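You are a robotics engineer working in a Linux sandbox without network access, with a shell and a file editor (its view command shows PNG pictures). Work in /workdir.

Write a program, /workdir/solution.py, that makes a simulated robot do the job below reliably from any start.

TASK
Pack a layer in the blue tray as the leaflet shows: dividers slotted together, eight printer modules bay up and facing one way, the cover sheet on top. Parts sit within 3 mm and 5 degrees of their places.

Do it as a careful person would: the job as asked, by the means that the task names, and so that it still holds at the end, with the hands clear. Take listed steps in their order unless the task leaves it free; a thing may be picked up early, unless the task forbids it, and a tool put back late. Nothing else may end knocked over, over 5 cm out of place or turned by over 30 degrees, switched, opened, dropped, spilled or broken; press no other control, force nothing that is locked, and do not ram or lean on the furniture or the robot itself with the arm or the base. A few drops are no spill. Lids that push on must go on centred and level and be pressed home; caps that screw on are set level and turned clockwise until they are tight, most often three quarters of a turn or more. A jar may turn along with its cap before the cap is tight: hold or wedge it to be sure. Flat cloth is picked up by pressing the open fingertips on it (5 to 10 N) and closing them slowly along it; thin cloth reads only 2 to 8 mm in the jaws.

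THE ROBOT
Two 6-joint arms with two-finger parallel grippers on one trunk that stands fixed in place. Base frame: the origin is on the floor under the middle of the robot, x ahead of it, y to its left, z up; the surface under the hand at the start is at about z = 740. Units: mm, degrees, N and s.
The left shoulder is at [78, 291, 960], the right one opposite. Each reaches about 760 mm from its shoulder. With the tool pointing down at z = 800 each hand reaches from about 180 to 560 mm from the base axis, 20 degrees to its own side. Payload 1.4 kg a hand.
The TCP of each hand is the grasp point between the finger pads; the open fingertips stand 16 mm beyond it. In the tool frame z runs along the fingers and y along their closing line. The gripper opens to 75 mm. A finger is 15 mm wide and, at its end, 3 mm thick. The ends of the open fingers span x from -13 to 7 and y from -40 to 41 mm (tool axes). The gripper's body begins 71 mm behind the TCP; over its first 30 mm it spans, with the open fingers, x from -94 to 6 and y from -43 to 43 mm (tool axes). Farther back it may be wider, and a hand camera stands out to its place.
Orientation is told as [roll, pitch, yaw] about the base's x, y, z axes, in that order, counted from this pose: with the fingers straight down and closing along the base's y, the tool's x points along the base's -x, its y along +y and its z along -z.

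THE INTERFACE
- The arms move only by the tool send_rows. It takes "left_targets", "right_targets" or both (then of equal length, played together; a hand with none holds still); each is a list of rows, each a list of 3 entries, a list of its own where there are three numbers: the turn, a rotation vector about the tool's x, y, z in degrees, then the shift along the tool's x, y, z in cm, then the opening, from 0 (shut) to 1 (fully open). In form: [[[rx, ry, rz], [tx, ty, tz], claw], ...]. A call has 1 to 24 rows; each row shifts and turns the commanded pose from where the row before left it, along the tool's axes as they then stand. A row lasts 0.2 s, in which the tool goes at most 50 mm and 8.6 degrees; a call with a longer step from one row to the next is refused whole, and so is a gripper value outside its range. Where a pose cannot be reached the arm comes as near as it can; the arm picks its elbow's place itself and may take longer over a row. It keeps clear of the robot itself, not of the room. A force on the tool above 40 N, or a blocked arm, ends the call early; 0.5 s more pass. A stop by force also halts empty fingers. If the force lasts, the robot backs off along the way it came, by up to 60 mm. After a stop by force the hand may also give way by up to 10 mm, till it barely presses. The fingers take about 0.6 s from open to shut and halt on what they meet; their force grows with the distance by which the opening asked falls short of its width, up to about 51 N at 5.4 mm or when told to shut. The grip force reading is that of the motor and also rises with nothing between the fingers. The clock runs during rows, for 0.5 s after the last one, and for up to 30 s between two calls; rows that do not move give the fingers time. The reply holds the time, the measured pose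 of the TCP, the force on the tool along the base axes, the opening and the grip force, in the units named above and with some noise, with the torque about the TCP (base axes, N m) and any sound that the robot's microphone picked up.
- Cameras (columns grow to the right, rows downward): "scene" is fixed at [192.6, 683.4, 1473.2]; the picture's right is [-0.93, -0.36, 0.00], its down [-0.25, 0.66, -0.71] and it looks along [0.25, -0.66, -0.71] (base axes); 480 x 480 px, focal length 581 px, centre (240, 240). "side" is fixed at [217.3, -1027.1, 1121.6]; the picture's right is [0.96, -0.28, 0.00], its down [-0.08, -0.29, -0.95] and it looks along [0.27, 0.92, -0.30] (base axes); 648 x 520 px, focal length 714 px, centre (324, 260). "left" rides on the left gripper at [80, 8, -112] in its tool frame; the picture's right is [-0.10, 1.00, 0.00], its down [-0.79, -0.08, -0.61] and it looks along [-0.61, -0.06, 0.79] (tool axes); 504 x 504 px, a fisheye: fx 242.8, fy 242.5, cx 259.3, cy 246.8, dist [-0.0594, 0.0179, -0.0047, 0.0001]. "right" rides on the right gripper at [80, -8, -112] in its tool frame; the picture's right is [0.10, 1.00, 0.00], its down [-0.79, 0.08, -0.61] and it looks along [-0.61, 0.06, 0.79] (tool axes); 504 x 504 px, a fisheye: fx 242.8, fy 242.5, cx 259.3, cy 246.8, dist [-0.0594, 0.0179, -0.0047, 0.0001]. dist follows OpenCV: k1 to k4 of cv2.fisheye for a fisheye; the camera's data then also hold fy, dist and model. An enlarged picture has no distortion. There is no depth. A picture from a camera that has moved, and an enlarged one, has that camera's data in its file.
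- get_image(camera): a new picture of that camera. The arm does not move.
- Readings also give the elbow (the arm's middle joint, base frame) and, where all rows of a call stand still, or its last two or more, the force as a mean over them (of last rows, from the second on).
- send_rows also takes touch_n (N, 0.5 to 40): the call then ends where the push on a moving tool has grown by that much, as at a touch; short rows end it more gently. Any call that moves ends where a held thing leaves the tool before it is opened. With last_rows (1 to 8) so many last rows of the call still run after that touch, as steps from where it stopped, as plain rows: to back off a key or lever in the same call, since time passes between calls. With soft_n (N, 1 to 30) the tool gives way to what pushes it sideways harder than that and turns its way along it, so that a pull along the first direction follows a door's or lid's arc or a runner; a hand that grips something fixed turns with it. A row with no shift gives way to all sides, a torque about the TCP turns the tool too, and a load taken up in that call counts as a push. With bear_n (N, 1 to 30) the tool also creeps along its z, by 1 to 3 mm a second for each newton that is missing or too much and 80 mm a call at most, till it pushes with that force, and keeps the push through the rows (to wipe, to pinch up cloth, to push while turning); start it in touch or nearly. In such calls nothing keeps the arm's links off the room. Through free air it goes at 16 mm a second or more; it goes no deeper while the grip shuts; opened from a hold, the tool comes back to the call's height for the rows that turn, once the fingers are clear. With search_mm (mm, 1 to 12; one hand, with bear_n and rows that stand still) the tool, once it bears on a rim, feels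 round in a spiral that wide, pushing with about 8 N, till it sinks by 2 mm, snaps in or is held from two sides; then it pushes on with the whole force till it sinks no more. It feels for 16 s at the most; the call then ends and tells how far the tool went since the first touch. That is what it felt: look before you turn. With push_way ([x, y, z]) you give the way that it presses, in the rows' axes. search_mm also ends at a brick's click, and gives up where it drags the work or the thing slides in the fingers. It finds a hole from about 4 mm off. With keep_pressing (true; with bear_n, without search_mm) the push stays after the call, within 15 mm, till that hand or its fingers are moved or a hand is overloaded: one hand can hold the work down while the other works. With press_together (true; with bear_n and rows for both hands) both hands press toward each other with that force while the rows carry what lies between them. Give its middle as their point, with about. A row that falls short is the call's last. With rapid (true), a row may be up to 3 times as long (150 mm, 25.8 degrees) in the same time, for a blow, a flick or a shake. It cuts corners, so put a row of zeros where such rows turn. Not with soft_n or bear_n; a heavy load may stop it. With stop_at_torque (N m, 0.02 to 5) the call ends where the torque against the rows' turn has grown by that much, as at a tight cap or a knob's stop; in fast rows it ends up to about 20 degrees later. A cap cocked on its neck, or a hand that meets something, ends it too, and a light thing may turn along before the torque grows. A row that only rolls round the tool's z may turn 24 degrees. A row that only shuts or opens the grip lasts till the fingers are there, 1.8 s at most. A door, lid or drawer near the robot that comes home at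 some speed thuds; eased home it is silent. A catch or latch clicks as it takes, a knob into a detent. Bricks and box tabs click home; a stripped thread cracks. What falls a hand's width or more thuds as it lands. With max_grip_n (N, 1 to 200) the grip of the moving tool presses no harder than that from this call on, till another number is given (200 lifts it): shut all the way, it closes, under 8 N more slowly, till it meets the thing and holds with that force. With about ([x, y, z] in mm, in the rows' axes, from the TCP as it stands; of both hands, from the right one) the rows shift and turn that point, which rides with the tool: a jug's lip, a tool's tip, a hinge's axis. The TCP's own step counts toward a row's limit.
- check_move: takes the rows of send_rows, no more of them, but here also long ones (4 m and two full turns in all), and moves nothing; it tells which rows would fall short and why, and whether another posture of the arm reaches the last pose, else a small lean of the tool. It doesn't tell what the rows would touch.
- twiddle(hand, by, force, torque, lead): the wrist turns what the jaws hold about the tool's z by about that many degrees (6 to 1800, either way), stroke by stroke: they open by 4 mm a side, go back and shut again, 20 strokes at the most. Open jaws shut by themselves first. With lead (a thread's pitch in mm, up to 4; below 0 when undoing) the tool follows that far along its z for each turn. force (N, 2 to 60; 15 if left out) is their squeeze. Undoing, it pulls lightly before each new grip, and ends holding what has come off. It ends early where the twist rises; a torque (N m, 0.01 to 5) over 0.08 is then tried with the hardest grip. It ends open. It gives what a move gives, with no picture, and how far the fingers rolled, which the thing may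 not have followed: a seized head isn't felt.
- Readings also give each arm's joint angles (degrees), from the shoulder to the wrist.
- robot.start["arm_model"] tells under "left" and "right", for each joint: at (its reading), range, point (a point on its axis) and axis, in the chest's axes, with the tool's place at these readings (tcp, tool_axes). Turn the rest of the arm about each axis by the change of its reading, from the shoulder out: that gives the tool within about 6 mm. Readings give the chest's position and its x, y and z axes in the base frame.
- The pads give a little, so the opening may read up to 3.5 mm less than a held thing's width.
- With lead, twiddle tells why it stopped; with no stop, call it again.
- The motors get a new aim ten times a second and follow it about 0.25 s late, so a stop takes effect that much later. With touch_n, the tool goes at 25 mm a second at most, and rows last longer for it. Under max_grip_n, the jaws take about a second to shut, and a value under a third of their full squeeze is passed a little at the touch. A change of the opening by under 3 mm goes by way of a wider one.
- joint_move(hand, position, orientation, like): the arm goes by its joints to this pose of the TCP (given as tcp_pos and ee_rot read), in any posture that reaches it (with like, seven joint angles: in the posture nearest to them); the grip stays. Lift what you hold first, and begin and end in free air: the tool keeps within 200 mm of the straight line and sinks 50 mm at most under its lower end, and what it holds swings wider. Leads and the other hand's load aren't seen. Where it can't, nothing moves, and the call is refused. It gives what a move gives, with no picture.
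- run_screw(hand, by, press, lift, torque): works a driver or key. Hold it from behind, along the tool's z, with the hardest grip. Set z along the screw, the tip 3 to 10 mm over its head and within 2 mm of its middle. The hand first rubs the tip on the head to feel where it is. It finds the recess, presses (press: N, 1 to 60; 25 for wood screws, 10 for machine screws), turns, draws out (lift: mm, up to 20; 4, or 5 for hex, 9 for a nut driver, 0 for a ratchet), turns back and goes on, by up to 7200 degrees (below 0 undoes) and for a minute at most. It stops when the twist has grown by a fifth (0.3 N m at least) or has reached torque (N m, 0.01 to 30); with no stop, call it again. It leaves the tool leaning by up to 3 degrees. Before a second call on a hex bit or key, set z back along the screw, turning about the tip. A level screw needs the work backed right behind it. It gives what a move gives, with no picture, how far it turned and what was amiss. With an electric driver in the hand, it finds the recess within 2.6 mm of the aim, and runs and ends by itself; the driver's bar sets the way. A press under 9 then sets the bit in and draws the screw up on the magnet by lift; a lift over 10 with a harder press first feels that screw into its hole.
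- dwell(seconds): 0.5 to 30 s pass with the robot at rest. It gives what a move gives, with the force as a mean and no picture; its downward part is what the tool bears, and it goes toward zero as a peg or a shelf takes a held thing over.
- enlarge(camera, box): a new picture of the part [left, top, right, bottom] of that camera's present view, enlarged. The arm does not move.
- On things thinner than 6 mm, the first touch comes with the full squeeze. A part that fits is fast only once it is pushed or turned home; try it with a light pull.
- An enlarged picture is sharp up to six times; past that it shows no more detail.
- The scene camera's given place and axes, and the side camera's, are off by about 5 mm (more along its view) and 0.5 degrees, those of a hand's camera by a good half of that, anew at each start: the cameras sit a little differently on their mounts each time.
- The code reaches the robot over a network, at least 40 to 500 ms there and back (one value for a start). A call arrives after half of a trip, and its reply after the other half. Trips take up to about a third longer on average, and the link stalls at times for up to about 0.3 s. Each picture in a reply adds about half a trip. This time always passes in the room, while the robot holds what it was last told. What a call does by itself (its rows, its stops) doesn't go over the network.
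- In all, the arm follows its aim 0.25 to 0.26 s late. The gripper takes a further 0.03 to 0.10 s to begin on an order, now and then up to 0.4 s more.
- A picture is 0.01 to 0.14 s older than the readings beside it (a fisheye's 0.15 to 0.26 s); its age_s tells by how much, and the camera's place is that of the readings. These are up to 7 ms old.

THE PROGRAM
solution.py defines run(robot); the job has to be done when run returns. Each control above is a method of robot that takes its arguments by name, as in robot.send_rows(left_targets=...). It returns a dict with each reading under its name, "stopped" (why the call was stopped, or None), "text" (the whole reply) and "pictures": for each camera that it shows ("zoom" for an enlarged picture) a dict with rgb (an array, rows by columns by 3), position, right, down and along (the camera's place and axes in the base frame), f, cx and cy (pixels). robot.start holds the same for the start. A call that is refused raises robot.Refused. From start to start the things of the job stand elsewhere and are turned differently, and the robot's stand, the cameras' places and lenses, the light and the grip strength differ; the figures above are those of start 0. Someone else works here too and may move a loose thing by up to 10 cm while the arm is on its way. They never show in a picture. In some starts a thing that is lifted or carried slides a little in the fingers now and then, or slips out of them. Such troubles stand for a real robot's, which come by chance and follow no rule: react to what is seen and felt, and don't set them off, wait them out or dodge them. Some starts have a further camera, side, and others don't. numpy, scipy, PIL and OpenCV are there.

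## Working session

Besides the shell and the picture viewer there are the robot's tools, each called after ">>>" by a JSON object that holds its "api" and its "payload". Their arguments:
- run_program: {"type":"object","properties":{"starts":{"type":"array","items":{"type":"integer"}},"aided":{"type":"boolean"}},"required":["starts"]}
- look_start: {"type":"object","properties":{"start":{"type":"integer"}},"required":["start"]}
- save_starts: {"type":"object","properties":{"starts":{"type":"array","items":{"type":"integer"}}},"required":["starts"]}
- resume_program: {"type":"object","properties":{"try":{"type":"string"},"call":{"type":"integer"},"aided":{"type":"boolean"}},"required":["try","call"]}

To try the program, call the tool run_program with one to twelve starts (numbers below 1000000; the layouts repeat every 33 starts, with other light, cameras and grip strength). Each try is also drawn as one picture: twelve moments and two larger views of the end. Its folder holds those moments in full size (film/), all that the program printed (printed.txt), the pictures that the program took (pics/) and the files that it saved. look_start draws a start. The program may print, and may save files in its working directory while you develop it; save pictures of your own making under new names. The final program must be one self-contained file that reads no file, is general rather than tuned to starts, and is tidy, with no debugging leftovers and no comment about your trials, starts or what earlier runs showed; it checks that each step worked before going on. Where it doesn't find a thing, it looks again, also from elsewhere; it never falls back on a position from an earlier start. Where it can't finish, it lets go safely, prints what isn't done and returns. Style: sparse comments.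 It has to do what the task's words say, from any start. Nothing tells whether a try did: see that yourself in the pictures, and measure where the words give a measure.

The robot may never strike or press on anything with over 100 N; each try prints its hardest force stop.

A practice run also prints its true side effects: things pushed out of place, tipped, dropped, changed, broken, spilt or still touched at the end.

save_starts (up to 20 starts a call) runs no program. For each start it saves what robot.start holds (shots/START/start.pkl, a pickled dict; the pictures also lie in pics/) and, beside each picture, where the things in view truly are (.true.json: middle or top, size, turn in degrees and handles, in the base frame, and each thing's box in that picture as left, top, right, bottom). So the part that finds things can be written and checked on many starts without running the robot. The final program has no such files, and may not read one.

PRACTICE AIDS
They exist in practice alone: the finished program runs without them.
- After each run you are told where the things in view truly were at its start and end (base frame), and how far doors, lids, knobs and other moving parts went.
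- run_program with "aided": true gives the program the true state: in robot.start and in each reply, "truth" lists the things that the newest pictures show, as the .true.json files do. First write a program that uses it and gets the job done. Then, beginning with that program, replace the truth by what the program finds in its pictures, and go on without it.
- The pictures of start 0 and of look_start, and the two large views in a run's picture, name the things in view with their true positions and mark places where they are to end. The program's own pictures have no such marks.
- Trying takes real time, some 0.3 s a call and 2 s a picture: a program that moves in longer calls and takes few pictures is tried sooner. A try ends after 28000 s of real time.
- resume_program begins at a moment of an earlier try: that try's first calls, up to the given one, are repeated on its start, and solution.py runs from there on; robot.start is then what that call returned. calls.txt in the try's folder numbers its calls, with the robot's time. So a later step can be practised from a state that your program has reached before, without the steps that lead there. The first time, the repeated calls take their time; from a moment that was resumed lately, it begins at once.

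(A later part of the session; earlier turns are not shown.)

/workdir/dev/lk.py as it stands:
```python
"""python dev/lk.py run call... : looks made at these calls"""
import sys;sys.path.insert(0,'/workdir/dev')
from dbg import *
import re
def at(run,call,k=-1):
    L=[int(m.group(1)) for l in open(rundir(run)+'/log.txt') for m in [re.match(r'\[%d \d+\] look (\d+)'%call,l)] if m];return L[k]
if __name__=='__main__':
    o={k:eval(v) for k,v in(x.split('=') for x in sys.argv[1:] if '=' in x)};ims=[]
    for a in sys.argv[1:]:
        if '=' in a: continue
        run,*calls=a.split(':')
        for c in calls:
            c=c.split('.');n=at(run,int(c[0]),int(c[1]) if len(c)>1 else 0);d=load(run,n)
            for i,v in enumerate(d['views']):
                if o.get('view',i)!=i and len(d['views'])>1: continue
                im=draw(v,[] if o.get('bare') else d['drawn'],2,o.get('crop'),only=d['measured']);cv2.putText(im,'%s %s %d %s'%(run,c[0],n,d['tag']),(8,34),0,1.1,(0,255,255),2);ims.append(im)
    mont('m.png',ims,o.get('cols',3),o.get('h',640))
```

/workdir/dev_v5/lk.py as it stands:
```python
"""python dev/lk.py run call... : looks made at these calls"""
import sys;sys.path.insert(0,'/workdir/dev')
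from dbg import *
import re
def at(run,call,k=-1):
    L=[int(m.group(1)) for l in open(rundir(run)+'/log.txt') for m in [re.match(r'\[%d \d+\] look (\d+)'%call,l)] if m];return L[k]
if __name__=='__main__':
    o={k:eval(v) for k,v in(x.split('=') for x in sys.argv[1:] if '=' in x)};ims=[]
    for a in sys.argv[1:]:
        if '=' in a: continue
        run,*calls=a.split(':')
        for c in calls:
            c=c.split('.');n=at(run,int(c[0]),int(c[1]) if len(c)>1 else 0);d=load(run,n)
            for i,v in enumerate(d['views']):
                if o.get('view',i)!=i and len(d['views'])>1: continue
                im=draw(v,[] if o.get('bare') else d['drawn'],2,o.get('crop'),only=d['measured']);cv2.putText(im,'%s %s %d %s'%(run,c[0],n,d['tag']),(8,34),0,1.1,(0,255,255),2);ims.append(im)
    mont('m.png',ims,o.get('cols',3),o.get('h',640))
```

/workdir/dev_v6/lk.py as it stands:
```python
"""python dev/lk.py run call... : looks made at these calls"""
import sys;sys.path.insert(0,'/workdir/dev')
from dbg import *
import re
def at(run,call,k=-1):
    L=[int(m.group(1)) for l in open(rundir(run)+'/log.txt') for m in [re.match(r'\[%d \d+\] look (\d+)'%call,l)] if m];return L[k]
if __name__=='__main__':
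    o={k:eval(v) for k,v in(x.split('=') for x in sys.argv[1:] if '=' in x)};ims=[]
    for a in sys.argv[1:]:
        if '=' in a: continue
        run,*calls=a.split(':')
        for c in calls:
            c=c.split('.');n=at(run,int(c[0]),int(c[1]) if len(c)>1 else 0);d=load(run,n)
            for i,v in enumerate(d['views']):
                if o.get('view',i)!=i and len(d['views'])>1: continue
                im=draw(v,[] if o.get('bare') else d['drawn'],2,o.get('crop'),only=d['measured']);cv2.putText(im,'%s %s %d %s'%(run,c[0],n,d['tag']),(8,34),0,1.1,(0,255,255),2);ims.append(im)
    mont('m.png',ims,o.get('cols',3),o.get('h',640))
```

View /workdir/m.png

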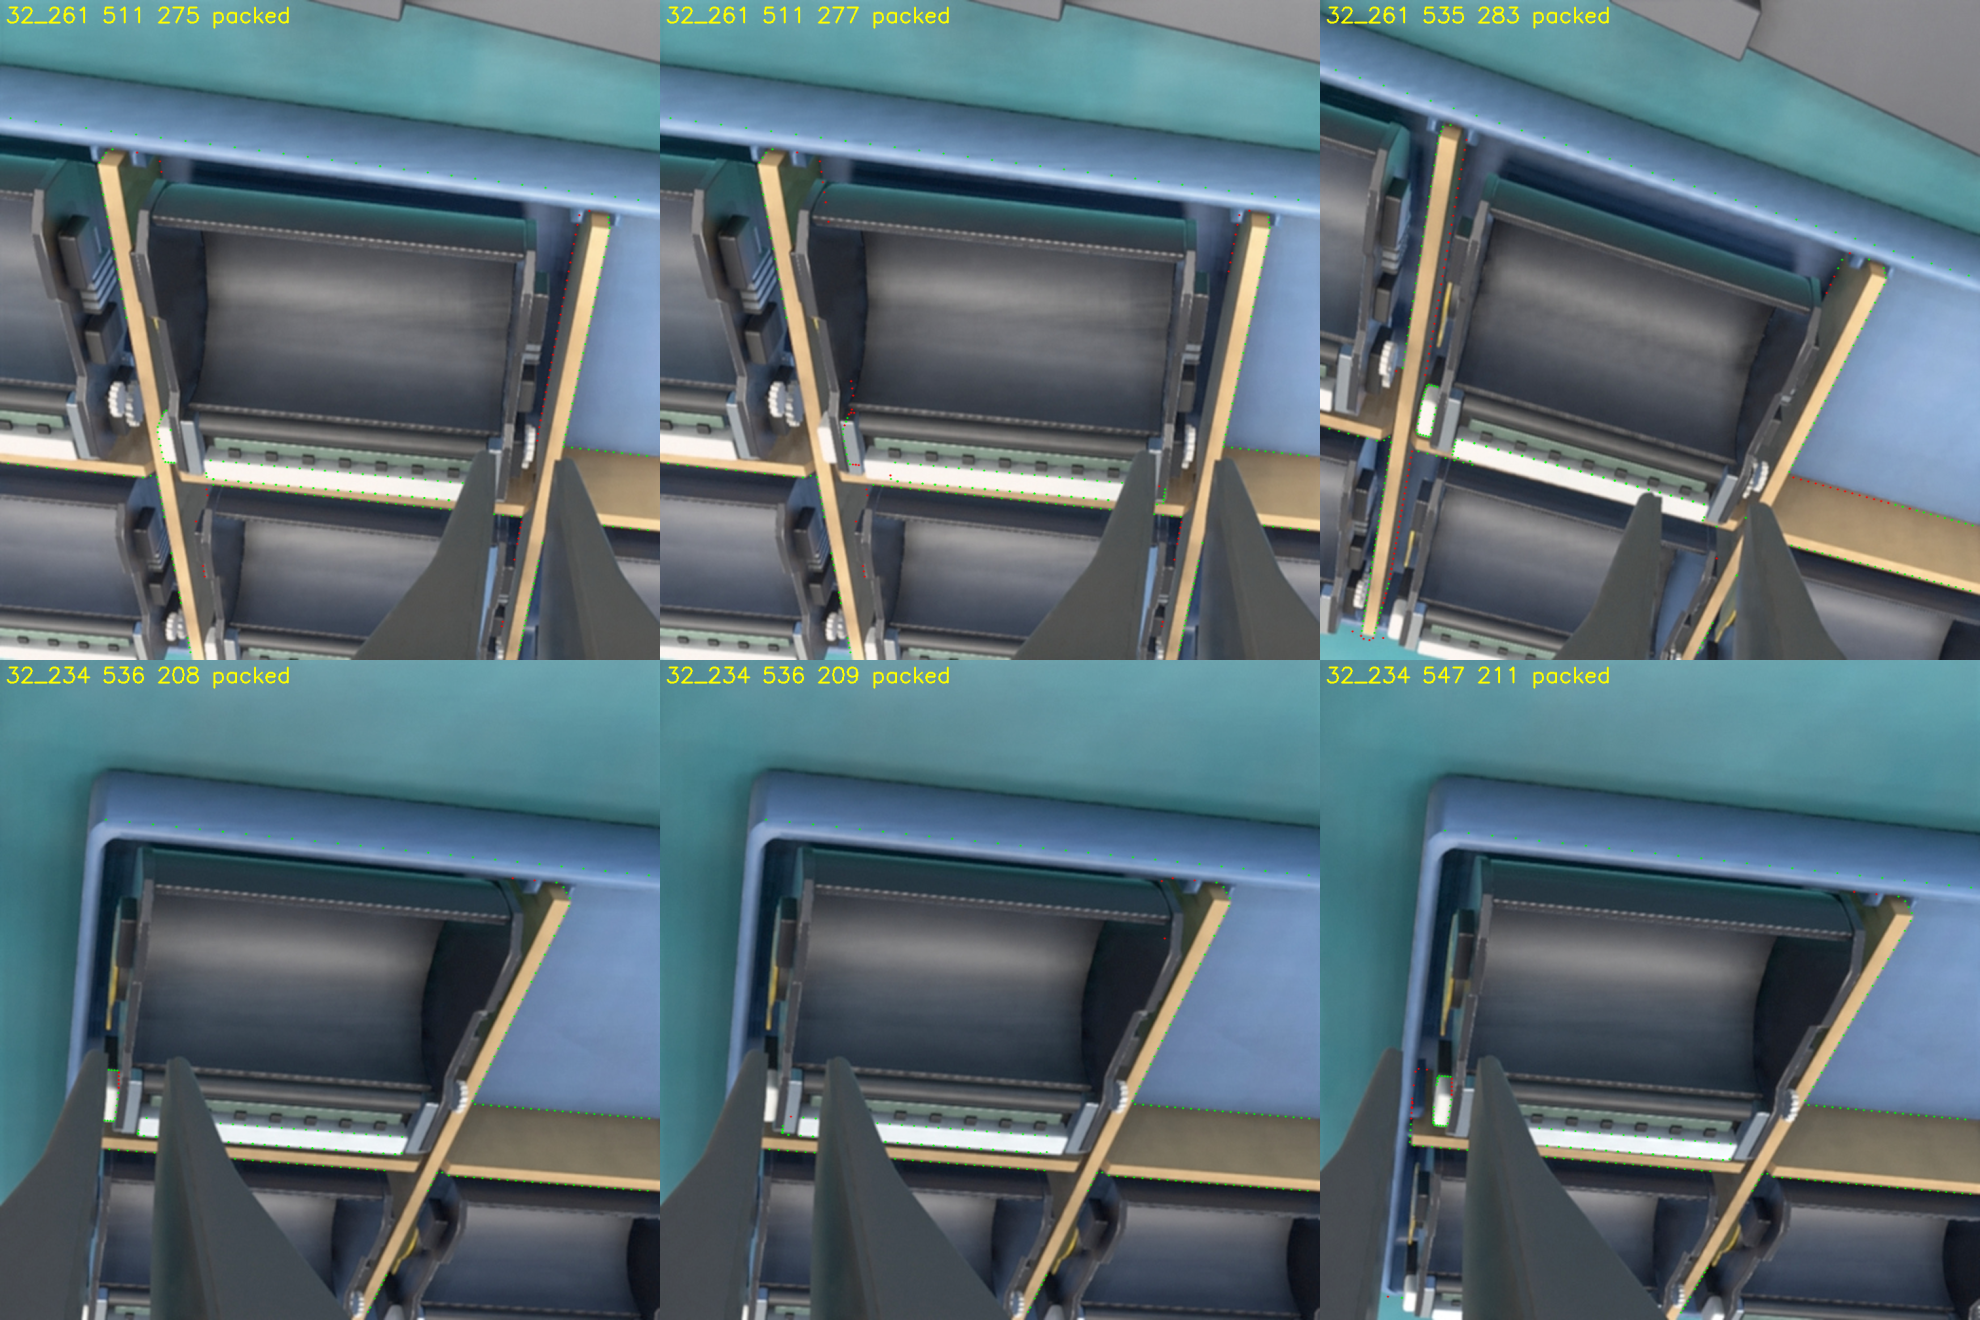

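```bash
cd /workdir && ./tr 32 244 225 262; echo; ./tr 32 244 492 520 | head -40; echo; ./tr 32 248 547 566; echo; ./tr 32 241 538 556; echo; ./tr 32 231 420 436
```

```text
[225 376] left [0. 0. 15.]/0/0 [0. 0. 15.]/-91/0 [82. -1. 15.]/-91/0 [-82. 1. 15.]/-91/0
[225 376] STEP module 1
[225 376] MOVE 0 right cell 2.22 [361.74 146.23 757.23] 41.46 grip 3.5 2.0 [521.59 -250.29 760.]
[230 388] lift -5.62
[230 388] at module [1.35 -1.59 0.19 0.62 -0.06 0.31] [0.93 0.95 0.97] vs truth [7.81 -1.06 -1.58] yaw -0.2 tilt 0
[233 394] nudge [0.32 0. 0. -0.3 -0.65 -0.19] did [0.28 -0.11 0.15 -0.46 -0.72 -0.13] miss [0.11 -0.18 1.06 0.03 -0.06 -0.06] -> [0.19 0.22 0.67 -0.13 -0.38 0.11]
[234 395] gripped 3.3 [-0.55 -0.26 -0.64 0.2 0.78 -0.19]
[236 397] held [-33.22 -7.16 10.49] [-0.11 0.43 0.13 0.1 0.14 0.06] [0.98 0.96 0.99]
[237 400] route arch (np.float64(1.0), 2, np.float64(0.0))
[238 401] STOPPED clock: 401.1
stopped in row 1 (right hand): the held thing left the tool; the commanded pose is now the measured one
[238 401] TROUBLE fill_cell (0,) the right arm was stopped: stopped in row 1 (right hand): the held thing left the tool; the commanded pose is now the measured one
[241 405] vantage left 360 58 152.78
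[245 413] lift 0.52
[245 413] candidate [365.46 350.8] True 0.91 0.56 vs truth [9.46 0.8 1.28] yaw -0.6 tilt 0
[246 413] lift -2.27
[246 413] candidate [375.52 253.54] True 0.96 0.58 vs truth [8.52 0.54 -1.73] yaw -0.8 tilt 0
[247 413] lift -1.54
[247 413] candidate [355.15 113.65] True 0.92 0.41 vs truth [8.15 0.65 -1.75] yaw -0.1 tilt 0
[248 413] lift -1.91
[248 413] candidate [481.3 121.93] True 0.95 0.11 vs truth [8.3 -0.07 -1.95] yaw -0.6 tilt 0
[249 413] lift -2.57
[249 413] candidate [487.44 273.76] True 0.89 0.54 vs truth [8.44 -0.24 -1.7] yaw -0.5 tilt 0
[250 413] lift 1.16
[250 413] candidate [234.09 262.08] True 0.98 24.95 vs truth [9.09 1.08 2.3] yaw -0.3 tilt 26
[251 413] lift -1.85
[251 413] candidate [355.04 113.67] False 0.91 0.38 vs truth [8.04 0.67 -1.76] yaw -0.1 tilt 0
[252 413] lift 0.55
[252 413] candidate [365.48 350.7] False 0.77 0.39 vs truth [9.48 0.7 1.18] yaw -0.5 tilt 0
[253 413] lift -1.43
[253 413] candidate [481.65 121.53] False 0.96 0.17 vs truth [8.65 -0.47 -1.9] yaw -0.6 tilt 0
[253 413] vantage left 360 58 163.44
[256 424] lift 2.32
[256 424] candidate [616.99 140.81] True 0.89 2.28 vs truth [6.99 -3.19 0.31] yaw -0.7 tilt 3
[257 424] lift 0.4
[257 424] candidate [353.58 112.25] False 0.86 4.27 vs truth [6.58 -0.75 -0.7] yaw -0.3 tilt 0
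[258 424] lift 2.39
[258 424] candidate [364.3 349.84] False 0.75 0.44 vs truth [8.3 -0.16 1.13] yaw -0.7 tilt 0
[259 424] lift 1.93
[259 424] candidate [763.89 159.88] True 0.86 0.12 vs truth [5.89 -4.12 1.02] yaw -0.3 tilt 0
[259 424] MOVE 0 right cell 0.0 [355.15 113.65 757.25] 32.91 grip 3.5 0.0 [521.59 -250.29 760.]

[492 828] lift 0.43
[492 828] candidate [526.76 -85.97] False 0.85 3.21 vs truth [14.76 -2.97 -1.06] yaw 2.3 tilt 0
[492 828] vantage left 360 66 167.2
[495 838] candidate [161.5 -38.] False 0.0 0.0 vs truth [-63.5 -299. -2.] yaw -8.0 tilt 26
[496 838] lift 1.3
[496 838] candidate [233.21 262.1] False 0.96 25.58 vs truth [8.21 1.1 2.67] yaw -0.7 tilt 26
[497 838] candidate [163. 2.5] False 0.0 0.0 vs truth [-62. -258.5 -2.] yaw -8.0 tilt 26
[498 838] candidate [163. 44.5] False 0.0 0.0 vs truth [-62. -216.5 -2.] yaw -8.0 tilt 26
[499 838] candidate [169. 427.] False 0.0 0.0 vs truth [-56. 166. -2.] yaw -8.0 tilt 26
[499 838] vantage left 360 50 -174.9
[502 849] lift 10.0
[502 849] candidate [761.55 165.34] True 0.87 1.02 vs truth [3.55 1.34 1.33] yaw -0.0 tilt 0
[503 849] candidate [597.5 554.] False 0.0 0.0 vs truth [-160.5 390. 0.] yaw 5.0 tilt 0
[503 849] TROUBLE fill_cell (6,) a module was not where it had been
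[503 849] MOVE 6 left relay 28.67 [230.49 261.88 759.55] 97.14 grip 3.5 2.5 [325. 10. 756.5]
[506 858] lift 4.08
[506 858] at module [-3.71 -2.54 -0.71 6.4 2.81 -0.2] [0.77 0.67 0.77] vs truth [8.56 -2.47 1.69] yaw -1.9 tilt 26
[509 865] gripped 3.7 [0.36 -0.34 -0.53 0.13 0.08 -0.12]
[511 867] held [-33.17 -0.67 3.5] [-0.08 -0.05 0.02 -4.48 -0.82 0.28] [0.95 0.98 0.89]
[515 877] held [-33.06 -0.69 2.98] [-0.14 -0. 0.16 -0.1 0.63 -0.04] [0.95 0.98 0.87]

[547 839] packed 4 [0.16 1.47 -0.01 0. -0. -0.63] moved [-0.09 0.5] [0.9 0.97 0.97] [123. -33. 20.]/-1/0 [122. 36. 20.]/0/0 [-42. 36. 20.]/1/0 [-123. 38. 20.]/-1/0 [43. 36. 20.]/-1/0
[547 839] STEP module 6
[547 839] MOVE 5 right cell 17.14 [358.22 162.18 759.39] 176.44 grip 15 4.0 [550.14 -312.01 760.]
[550 846] lift -2.34
[550 846] at module [-5.51 2.69 0.23 1.46 0.32 0.09] [0.92 0.95 0.9] vs truth [8.56 0.15 1.41] yaw -0.5 tilt 7
[552 851] nudge [0. 0.49 0. -0.87 0.08 -0.14] did [0.12 0.02 1.87 -1.74 0.23 -0.37] miss [-0.42 0.6 1.52 -0.07 0.02 0.05] -> [-1.23 0.99 -1.19 -0.1 -0.06 -0.05]
[553 852] nudge [0. 0. -0.82 0. -0.2 0.13] did [-0.04 -0.2 0.9 -0.71 -0.7 0.15] miss [-1.22 0.99 -1.19 -0.1 -0.06 -0.05] -> [-0.71 1.64 -2.01 -0.25 0.16 -0.02]
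[554 854] nudge [0. 0. -1.41 0.63 0.36 0.] did [-0.03 -0.02 0.89 -0.19 0.1 -0.01] miss [-0.73 1.63 -2.01 -0.25 0.16 -0.01] -> [-1.41 2.74 -3.13 -0.54 0.01 -0.04]
[556 857] nudge [0. 0. -1.36 0. -0.1 0.] did [-0.18 -0.58 1.8 -1.57 0.08 0.08] miss [-1.77 2.03 -4.24 -0.45 -0.32 -0.02] -> [-1.36 2.39 -6.41 -0.29 -0.24 -0.07]
[559 861] gripped 19.5 [3.26 -3.29 4.67 0.33 0.55 0.02]
[559 861] TROUBLE fill_cell (5,) a module was missed
[561 864] MOVE 5 left relay 1.0 [363.56 159.15 759.41] 176.48 grip 3.5 1.0 [355. -50. 756.5]
[565 877] lift 2.65
[565 877] at module [4.42 12.23 2.72 -12.21 -0.5 1.03] [0.82 0.96 0.96] vs truth [4.34 -1.03 0.33] yaw -0.4 tilt 19

[539 1025] vantage left 310 49 144.86
[543 1028] packed 6 [0.53 -0.63 0.02 0.27 -0.03 -0.17] moved [-0.18 -0.09] [0.94 0.87 0.87] [42. 36. 20.]/0/0 [124. -36. 20.]/0/0 [40. -35. 20.]/1/0 [122. 34. 20.]/1/0 [-40. 34. 20.]/0/0 [-123. 34. 20.]/-1/0 [-
[543 1028] STEP module 8
[543 1028] MOVE 7 left relay 16.83 [758.96 284.12 757.23] -1.33 grip 15 12.4 [460. 100. 756.5]
[546 1038] lift 0.8
[546 1038] at module [-2.04 2.32 0.04 0.11 0.64 0.23] [0.78 0.93 0.94] vs truth [-11.03 4.48 1.26] yaw -0.1 tilt 0
[549 1045] nudge [0. 0. 0. 0.87 -0.52 0.] did [-0.03 -0.17 0.14 0.53 -0.26 0.03] miss [1.56 -0.71 -0.41 0.07 0.44 0.07] -> [0.92 -0.66 0.51 0.06 0.2 0.08]
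[550 1047] gripped 19.5 [-3.38 1.68 -0.56 0.09 -0.64 -0.06]
[550 1047] TROUBLE fill_cell (7,) a module was missed
[552 1050] MOVE 7 left relay 22.04 [756.97 286.48 757.26] -1.09 grip 1.6 17.4 [460. 100. 756.5]
[555 1055] lift 1.3
[555 1055] at module [-1.48 2.16 0.03 -0.1 0.12 0.01] [0.85 0.97 0.98] vs truth [-11.47 8.66 1.31] yaw -0.1 tilt 0

[422 829] watch [-2.62 -0.17 0.68 -0.51 0.05 0.38] in hand [-0.11 -0.14 -0.19 0.01 -0.77 0.12] [0.55 0.98 0.8] [0.87 0.69 0.89]
[422 829] tips 2.55 1.5
[423 834] nudge [0. 0. 0. -0.56 -0.5 -0.21] did [-0.03 0. -0.1 -0.03 -0.47 -0.12] miss [3.74 0.2 0.82 0.39 -0.04 -0.29] -> [2.07 1.69 -0.27 0.52 0.22 -0.03]
[424 836] nudge [-0.22 0. 0. -0.36 0.76 -0.21] did [-0.17 0.02 -0.07 -0.17 0.68 -0.11] miss [2.06 1.7 -0.27 0.52 0.22 -0.03] -> [0.86 0.24 0.01 0.04 0.09 -0.14]
[426 836] watch [-1.13 0.77 1.56 -0.08 -0.13 0.17] in hand [-0.1 -0.17 -0.16 -0.05 -0.77 0.13] [0.55 0.98 0.8] [0.87 0.77 0.91]
[426 836] tips 3.6 1.5
[430 846] vantage left 310 49 128.54
[430 846] TROUBLE fill_cell (5,) a place is out of the left arm's reach
[430 846] STEP module 7
[430 846] MOVE 6 left relay 0.0 [344.74 257.52 757.26] 115.55 grip 3.5 0.0 [310. 40. 756.5]
[433 854] lift -0.08
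[433 854] at module [0.51 2.05 0.04 0.27 -0.12 -0.06] [0.93 0.99 0.97] vs truth [-5.33 2.09 -1.72] yaw -0.5 tilt 0
[436 861] gripped 3.1 [-0.09 0.12 -0.99 0.04 -0.06 0.06]
```

```bash
cd /workdir && ./tr 32 261 628 665; echo; ./tr 32 239 300 345; echo;  ./tr 32 248 765 835 | grep -v nudge; echo; ./tr 32 253 95 108; ./tr 32 253 618 700 | grep -v nudge
```

```text
[630 983] MOVE 7 left cell 1.0 [339.31 9.75 755.19] 139.84 grip 3.5 1.0 [509.09 2.31 760.]
[633 985] lift 1.24
[633 985] at module [-0.43 -4.47 2.06 0.58 0.23 -1.21] [0.72 0.96 0.91] vs truth [3.52 6.88 1.26] yaw 1.6 tilt 0
[636 991] gripped 3.3 [-0.62 0.21 -0.89 -0.15 -0. 0.1]
[638 993] held [-33.3 -8.64 9.74] [0. 0. 0. 0. 0. 0.] [0.17 0.45 0.26]
[642 1001] TROUBLE fill_cell (7,) a module does not sit in the fingers as it should
[642 1001] MOVE 7 left cell 2.8 [341.81 12.97 768.76] 138.55 grip 3.5 2.8 [509.09 2.31 760.]
[645 1004] vantage left 360 58 134.47
[648 1009] lift 0.49
[648 1009] candidate [345.45 15.53] True 0.92 25.41 vs truth [4.45 5.53 2.61] yaw 1.9 tilt 26
[648 1009] TROUBLE fill_cell (7,) a module was not where it had been
[648 1009] MOVE 7 left cell 1.0 [345.45 15.53 760.61] 138.89 grip 3.5 1.0 [509.09 2.31 760.]
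[651 1015] lift 1.43
[651 1015] at module [1.67 0.22 -0.16 -0.06 -0.43 -0.3] [0.81 0.95 0.94] vs truth [3.11 6.53 2.36] yaw 1.8 tilt 26
[654 1020] gripped 3.1 [0.46 0.04 0.36 0.04 0.05 -0.09]
[656 1022] held [-33.22 -10.92 7.59] [-0.09 1.8 0.85 0.01 0.19 -0.06] [0.51 0.92 0.85]
[657 1026] route arch (np.float64(1.0), 2, np.float64(0.0))
[660 1030] held [-33.05 -10.52 7.63] [-0.17 -0.29 0.1 0.36 -0.14 0.09] [0.7 0.94 0.97]
[662 1037] nudge [0. -0.39 0. -0.57 0.23 0.] did [0.07 -0.15 -0.21 -0.34 0.36 -0.07] miss [1.37 2.96 1.45 0.44 -0.6 0.03] -> [0.6 0.22 0.5 -0.14 -0.43 -0.01]
[665 1039] watch [1.76 -1.38 4.09 0.62 -0.31 -0.27] in hand [0.03 -0.13 -0.18 0.41 -0.29 -0.] [0.89 0.96 0.99] [0.72 0.93 0.94]
[665 1039] tips 4.06 2.54

[301 511] packed 2 [-0.13 0.19 0. -0.03 0.03 0.7] moved [0.53 0.68] [0.97 0.98 0.96] [123. 34. 20.]/0/0 [41. 36. 20.]/0/0 [-42. 35. 20.]/0/0
[301 511] STEP module 4
[301 511] MOVE 3 left cell 2.0 [516.71 143.83 757.32] -88.93 grip 3.5 2.0 [502.88 -75.62 760.]
[304 519] lift 3.8
[304 519] at module [-5.4 0.54 0.21 0.37 0.52 0.88] [0.86 0.88 0.93] vs truth [-11.84 14.24 -1.44] yaw 0.9 tilt 0
[307 525] gripped 3.2 [-2.03 0.97 -0.44 -0.18 0.09 -0.03]
[309 527] held [-33.64 -4.39 11.34] [0.27 -1. -0.67 0.19 0.15 0.46] [0.79 0.9 0.94]
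[311 531] STOPPED clock: 530.9
stopped in row 1 (left hand): the held thing left the tool; the commanded pose is now the measured one
[311 531] TROUBLE fill_cell (3,) the right arm was stopped: stopped in row 1 (left hand): the held thing left the tool; the commanded pose is now the measured one
[313 534] vantage left 360 58 161.99
[316 536] lift 4.74
[316 536] candidate [544.75 250.] True 0.84 0.54 vs truth [-11.25 14. 1.15] yaw 0.7 tilt 0
[317 536] lift 2.51
[317 536] candidate [346.52 207.55] True 0.95 2.2 vs truth [-10.48 10.55 0.27] yaw 0.8 tilt 3
[318 536] lift 4.59
[318 536] candidate [500.1 176.74] True 0.97 8.83 vs truth [-9.9 12.74 0.38] yaw 0.5 tilt 8
[319 536] lift 5.23
[319 536] candidate [650.7 105.34] True 0.92 0.69 vs truth [-10.3 16.34 1.41] yaw 1.2 tilt 0
[320 536] lift 3.69
[320 536] candidate [648.7 106.3] False 0.83 1.16 vs truth [-12.3 17.3 1.68] yaw 1.5 tilt 0
[320 536] vantage left 360 58 163.44
[323 544] lift 5.64
[323 544] candidate [253.21 -90.35] True 0.7 0.69 vs truth [-9.79 7.65 1.27] yaw -0.2 tilt 0
[324 544] candidate [611.5 449.5] False 0.0 0.0 vs truth [55.5 213.5 0.] yaw -11.0 tilt 0
[325 544] lift 2.9
[325 544] candidate [344.59 204.39] False 0.89 2.51 vs truth [-12.41 7.39 0.39] yaw 0.4 tilt 3
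[326 544] lift 4.1
[326 544] candidate [646.18 100.69] False 0.9 1.07 vs truth [-14.82 11.69 1.58] yaw 1.0 tilt 0
[327 552] MOVE 3 left cell 2.0 [500.1 176.74 759.38] -86.49 grip 3.5 2.0 [502.88 -75.62 760.]
[330 556] lift 5.63
[330 556] at module [1.56 -3.81 -1.01 0.74 0.5 0.1] [0.8 0.95 0.97] vs truth [-13.72 10.93 0.01] yaw 0.5 tilt 8
[333 562] gripped 3.2 [1.02 -0.56 0.98 0.09 0.08 0.03]
[335 564] held [-33.3 -6.97 8.54] [-0.03 -0.21 -0.15 0.27 0.09 0.16] [0.69 0.96 0.99]
[340 574] held [-33.14 -6.6 8.48] [-0.17 -0.38 0.06 -0.05 -0.01 -0.01] [0.91 0.74 0.65]
[342 579] nudge [0. -0.24 0. -0.7 -0.26 -0.14] did [-0.12 -0.09 0.41 -0.78 -0.43 -0.18] miss [2.79 1.5 1.18 0.57 -0.48 -0.12] -> [0.83 1.79 1.33 0.52 -0.06 0.18]
[343 581] nudge [0. -0.46 0. 0. 0.29 0.46] did [0.04 -0.33 0.32 -0.21 0.19 0.7] miss [0.85 1.8 1.33 0.52 -0.06 0.18] -> [0.86 1.03 0.7 0.3 0.22 -0.32]
[344 582] nudge [0. 0. 0. -0.5 0. -0.6] did [0.13 -0.1 0.37 -0.53 0. -0.43] miss [0.89 1.03 0.7 0.3 0.21 -0.32] -> [1.28 0.33 0.86 0.15 0.23 -0.16]

[769 1204] cover [-0.94 -0.54 46.57 -0.17 0.23 0.24] [0.76 0.86 0.94] [0.86 0.93 0.91] [0. 0. 84.]/-180/0
[772 1210] cover [-0.33 1.25 5.8 0.3 -0.06 0.3] [0.81 0.89 0.78] [0.47 0.85 0.72] [-0. -2. 43.]/-180/0
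[779 1221] cover [-1.27 -2.73 2.92 -0.69 0.04 -0.43] [0.82 0.91 0.8] [0.78 0.85 0.74] [0. 3. 40.]/179/1
[785 1230] cover [-0.78 -2.35 2.35 -0.61 0.26 -0.27] [0.88 0.9 0.8] [0.83 0.92 0.82] [-1. 1. 40.]/179/1
[789 1236] cover [-0.23 -4.49 2.54 -0.93 0.13 0.01] [0.87 0.91 0.8] [0.9 0.95 0.88] [-1. 3. 41.]/-180/1
[795 1246] cover [0. -4.37 0.16 0.11 -0.36 0.15] [0.77 0.97 0.8] [0.87 0.96 0.9] [-1. 4. 37.]/-180/0
[795 1246] TROUBLE place_cover () the cover does not sit in its place
[803 1265] gripped 18.7 [-0.49 0.21 -1.91 -0.06 0.01 -0.08] [0.82 0.97 0.96] vs truth [0.35 -1.92 -1.83] yaw -0.5 tilt 0
[807 1271] vantage left 510 30 138
[812 1276] cover [-0.46 -0.37 41.23 0.26 0.29 -0.52] [0.78 0.95 0.91] [0.89 0.9 0.91] [0. 0. 79.]/179/0
[815 1283] cover [1.79 0.45 8.59 -0.06 -0.41 0.19] [0.69 0.96 0.84] [0.88 0.98 0.89] [-2. -1. 45.]/-180/0
[819 1288] cover [-0.4 -1.16 2.59 -0.54 0.11 0.04] [0.77 0.96 0.86] [0.9 0.99 0.93] [0. 1. 39.]/-180/1
[827 1300] cover [0.76 -0.47 0.72 -0.01 -0.16 -0.02] [0.73 0.96 0.86] [0.83 0.98 0.92] [-2. 0. 38.]/-180/0
[833 1309] cover [0.86 -0.27 0.81 0.09 -0.19 -0.02] [0.9 0.95 0.93] [0.8 0.96 0.9] [-2. 0. 37.]/-180/0

[95 182] vantage left 460 22 138
[98 186] vantage left 300 40 126.05
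[102 197] TROUBLE place_divider (0,) the tray was lost from sight
[105 208] vantage left 460 30 138
[618 1020] gripped 18.8 [-1.07 0.42 0.44 0.1 -0.04 0.17] [0.93 0.98 0.98] vs truth [9.4 -1.55 -0.5] yaw -0.1 tilt 0
[622 1028] route arch (np.float64(5.0), 10, np.float64(0.0))
[623 1031] vantage left 460 30 138
[626 1035] vantage left 510 42 128
[629 1039] vantage left 460 30 138
[632 1043] vantage left 300 40 127.05
[632 1043] route arch (np.float64(1.0), 2, np.float64(0.0))
[635 1050] TROUBLE place_cover () the tray was lost from sight
[639 1063] vantage left 460 30 138
[644 1067] cover [4.27 8.59 43.15 -3.95 -6.56 -0.25] [0.77 0.91 0.9] [0.66 0.45 0.46] [-5. -2. 79.]/-180/8
[647 1074] cover [0.6 1.65 7.59 0.03 -0.26 0.12] [0.77 0.96 0.84] [0.24 0.14 0.24] [-1. 5. 43.]/-180/0
[651 1079] cover [0.98 -1.08 6.49 -0.35 -0.16 0.07] [0.73 0.96 0.85] [0.13 0.2 0.26] [-0. 8. 42.]/-180/0
[659 1091] cover [0.75 1.15 4.46 0.09 -0.14 0.11] [0.76 0.95 0.84] [0.05 0.15 0.21] [-1. 5. 41.]/-180/0
[665 1100] cover [2.14 1.46 1.48 0.11 -0.42 0.12] [0.86 0.94 0.91] [0.09 0.12 0.16] [-0. 6. 37.]/-180/0
[665 1100] TROUBLE place_cover () the cover does not sit in its place
[673 1116] gripped 18.9 [1.26 -0.65 0.08 0.09 0.28 0.02] [0.66 0.92 0.76] vs truth [6.7 5.18 0.48] yaw 0.5 tilt 0
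[677 1122] vantage left 460 30 138
[682 1126] cover [-2.58 -8.08 43.15 -0.04 0.42 -0.02] [0.77 0.95 0.88] [0.85 0.89 0.85] [2. 8. 81.]/-180/1
[685 1133] cover [-1.62 1.46 7.58 0.28 -0.35 -0.28] [0.63 0.96 0.82] [0.71 0.93 0.83] [-0. -2. 45.]/-180/0
[690 1140] cover [0.51 0.08 0.19 0.04 -0.26 -0.02] [0.65 0.95 0.81] [0.9 0.98 0.93] [-2. -0. 38.]/-180/0
[696 1149] cover [1.06 0.52 0.68 0.16 -0.31 -0.02] [0.85 0.95 0.89] [0.88 0.97 0.94] [-2. -0. 37.]/-180/0
```

```bash
cd /workdir && awk '/^\[[0-9]+ /{n=substr($1,2)+0} n>=622 && n<=648' runs/032_start253/log.txt | grep -v nudge | cut -c1-150; python dev/lk.py 32_253:626.0:629.0:635.0:644.0:647.0 cols=4 h=500 2>&1 | tail -5
```

```text
[622 1028]       route arch (np.float64(5.0), 10, np.float64(0.0))
[623 1031] vantage left 460 30 138
[626 1035] look 324  
      TRAY [0.65 0.38 0.53]/201 moved [ 0.58  0.74 -0.    0.   -0.    0.17] sd [2.72 2.75 0.   0.   0.   0.73] 
      PALM [0. 0. 0.]/0 moved [ 0.24 -1.23 -5.81  0.31  0.88  0.63] sd [2.47 3.92 1.96 0.5  0.28 0.61]
[626 1035] vantage left 510 42 128
[629 1039] look 325  
      TRAY [0.81 0.39 0.66]/191 moved [ 0.17  0.41  0.   -0.    0.   -0.1 ] sd [2.71 2.77 0.   0.   0.   0.73] 
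      PALM [0. 0. 0.]/0 moved [ 1.67 -1.21  0.62  0.31  0.1  -0.01] sd [3.04 3.96 1.77 0.42 0.38 0.69]
[629 1039] vantage left 460 30 138
[632 1043] look 326  
      TRAY [0.69 0.38 0.54]/200 moved [ 0.51  0.66 -0.    0.   -0.    0.14] sd [2.72 2.75 0.   0.   0.   0.73] 
      PALM [0. 0. 0.]/0 moved [ 0.02 -1.07 -5.51  0.19  0.92  0.62] sd [2.51 3.93 1.95 0.49 0.29 0.61]
[632 1043] vantage left 300 40 127.05
[632 1043]       route arch (np.float64(1.0), 2, np.float64(0.0))
[635 1050] look 327 find 
      TRAY [0.91 0.8  0.84]/202 moved [ 1.55  0.92  0.   -0.   -0.    0.14] sd [1.61 1.72 0.   0.   0.   0.34] 
      PALM [0. 0. 0.]/0 moved [ 0.54 -0.01  1.84 -0.07  0.33  0.02] sd [1.4  1.48 0.87 0.32 0.24 0.29]
[635 1050] TROUBLE place_cover () the tray was lost from sight
[639 1063] vantage left 460 30 138
[642 1067] look 328  
      TRAY [0.7  0.41 0.58]/198 moved [ 0.15  0.61 -0.    0.   -0.    0.07] sd [2.72 2.75 0.   0.   0.   0.73] 
      PALM [0. 0. 0.]/0 moved [-1.27 -1.7  -4.94  0.27  0.87  0.6 ] sd [2.43 3.91 1.93 0.48 0.26 0.6 ]
[644 1067] look 329 cover 
      TRAY [0.66 0.45 0.46]/319 moved [ 0.19  4.41 -0.    0.    0.   -0.13] sd [1.33 1.37 0.   0.   0.   0.31] 
      PALM [0. 0. 0.]/0 moved [ 3.03 -2.67  2.11 -0.62 -0.92 -0.3 ] sd [1.41 2.03 1.33 0.29 0.22 0.28] 
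      PALM [0. 0. 0.]/0 moved [ 0.68  0.07 -1.54  0.01  0.35  0.05] sd [1.26 1.31 0.74 0.23 0.28 0.27] 
      COVER [0.77 0.91 0.9 ]/468 moved [ 0.56 -0.13 -0.51 -4.66 -6.39 -0.23] sd [0.27 0.13 0.16 0.13 0.06 0.07]
[644 1067]    cover [ 4.27  8.59 43.15 -3.95 -6.56 -0.25] [0.77 0.91 0.9 ] [0.66 0.45 0.46] [-5. -2. 79.]/-180/8
[647 1074] look 330 cover 
      TRAY [0.24 0.14 0.24]/226 moved [-0.14 -0.04 -0.    0.   -0.   -0.  ] sd [0.18 0.18 0.   0.   0.   0.06] 
      PALM [0. 0. 0.]/0 moved [ 0.4   0.21 -0.3  -0.24 -0.11 -0.05] sd [0.25 0.52 0.55 0.12 0.17 0.09] 
      COVER [0.77 0.96 0.84]/453 moved [-0.83  0.03 -0.2  -0.05 -0.05  0.06] sd [0.3  0.14 0.21 0.13 0.08 0.07]
[647 1074]    cover [ 0.6   1.65  7.59  0.03 -0.26  0.12] [0.77 0.96 0.84] [0.24 0.14 0.24] [-1.  5. 43.]/-180/0
```

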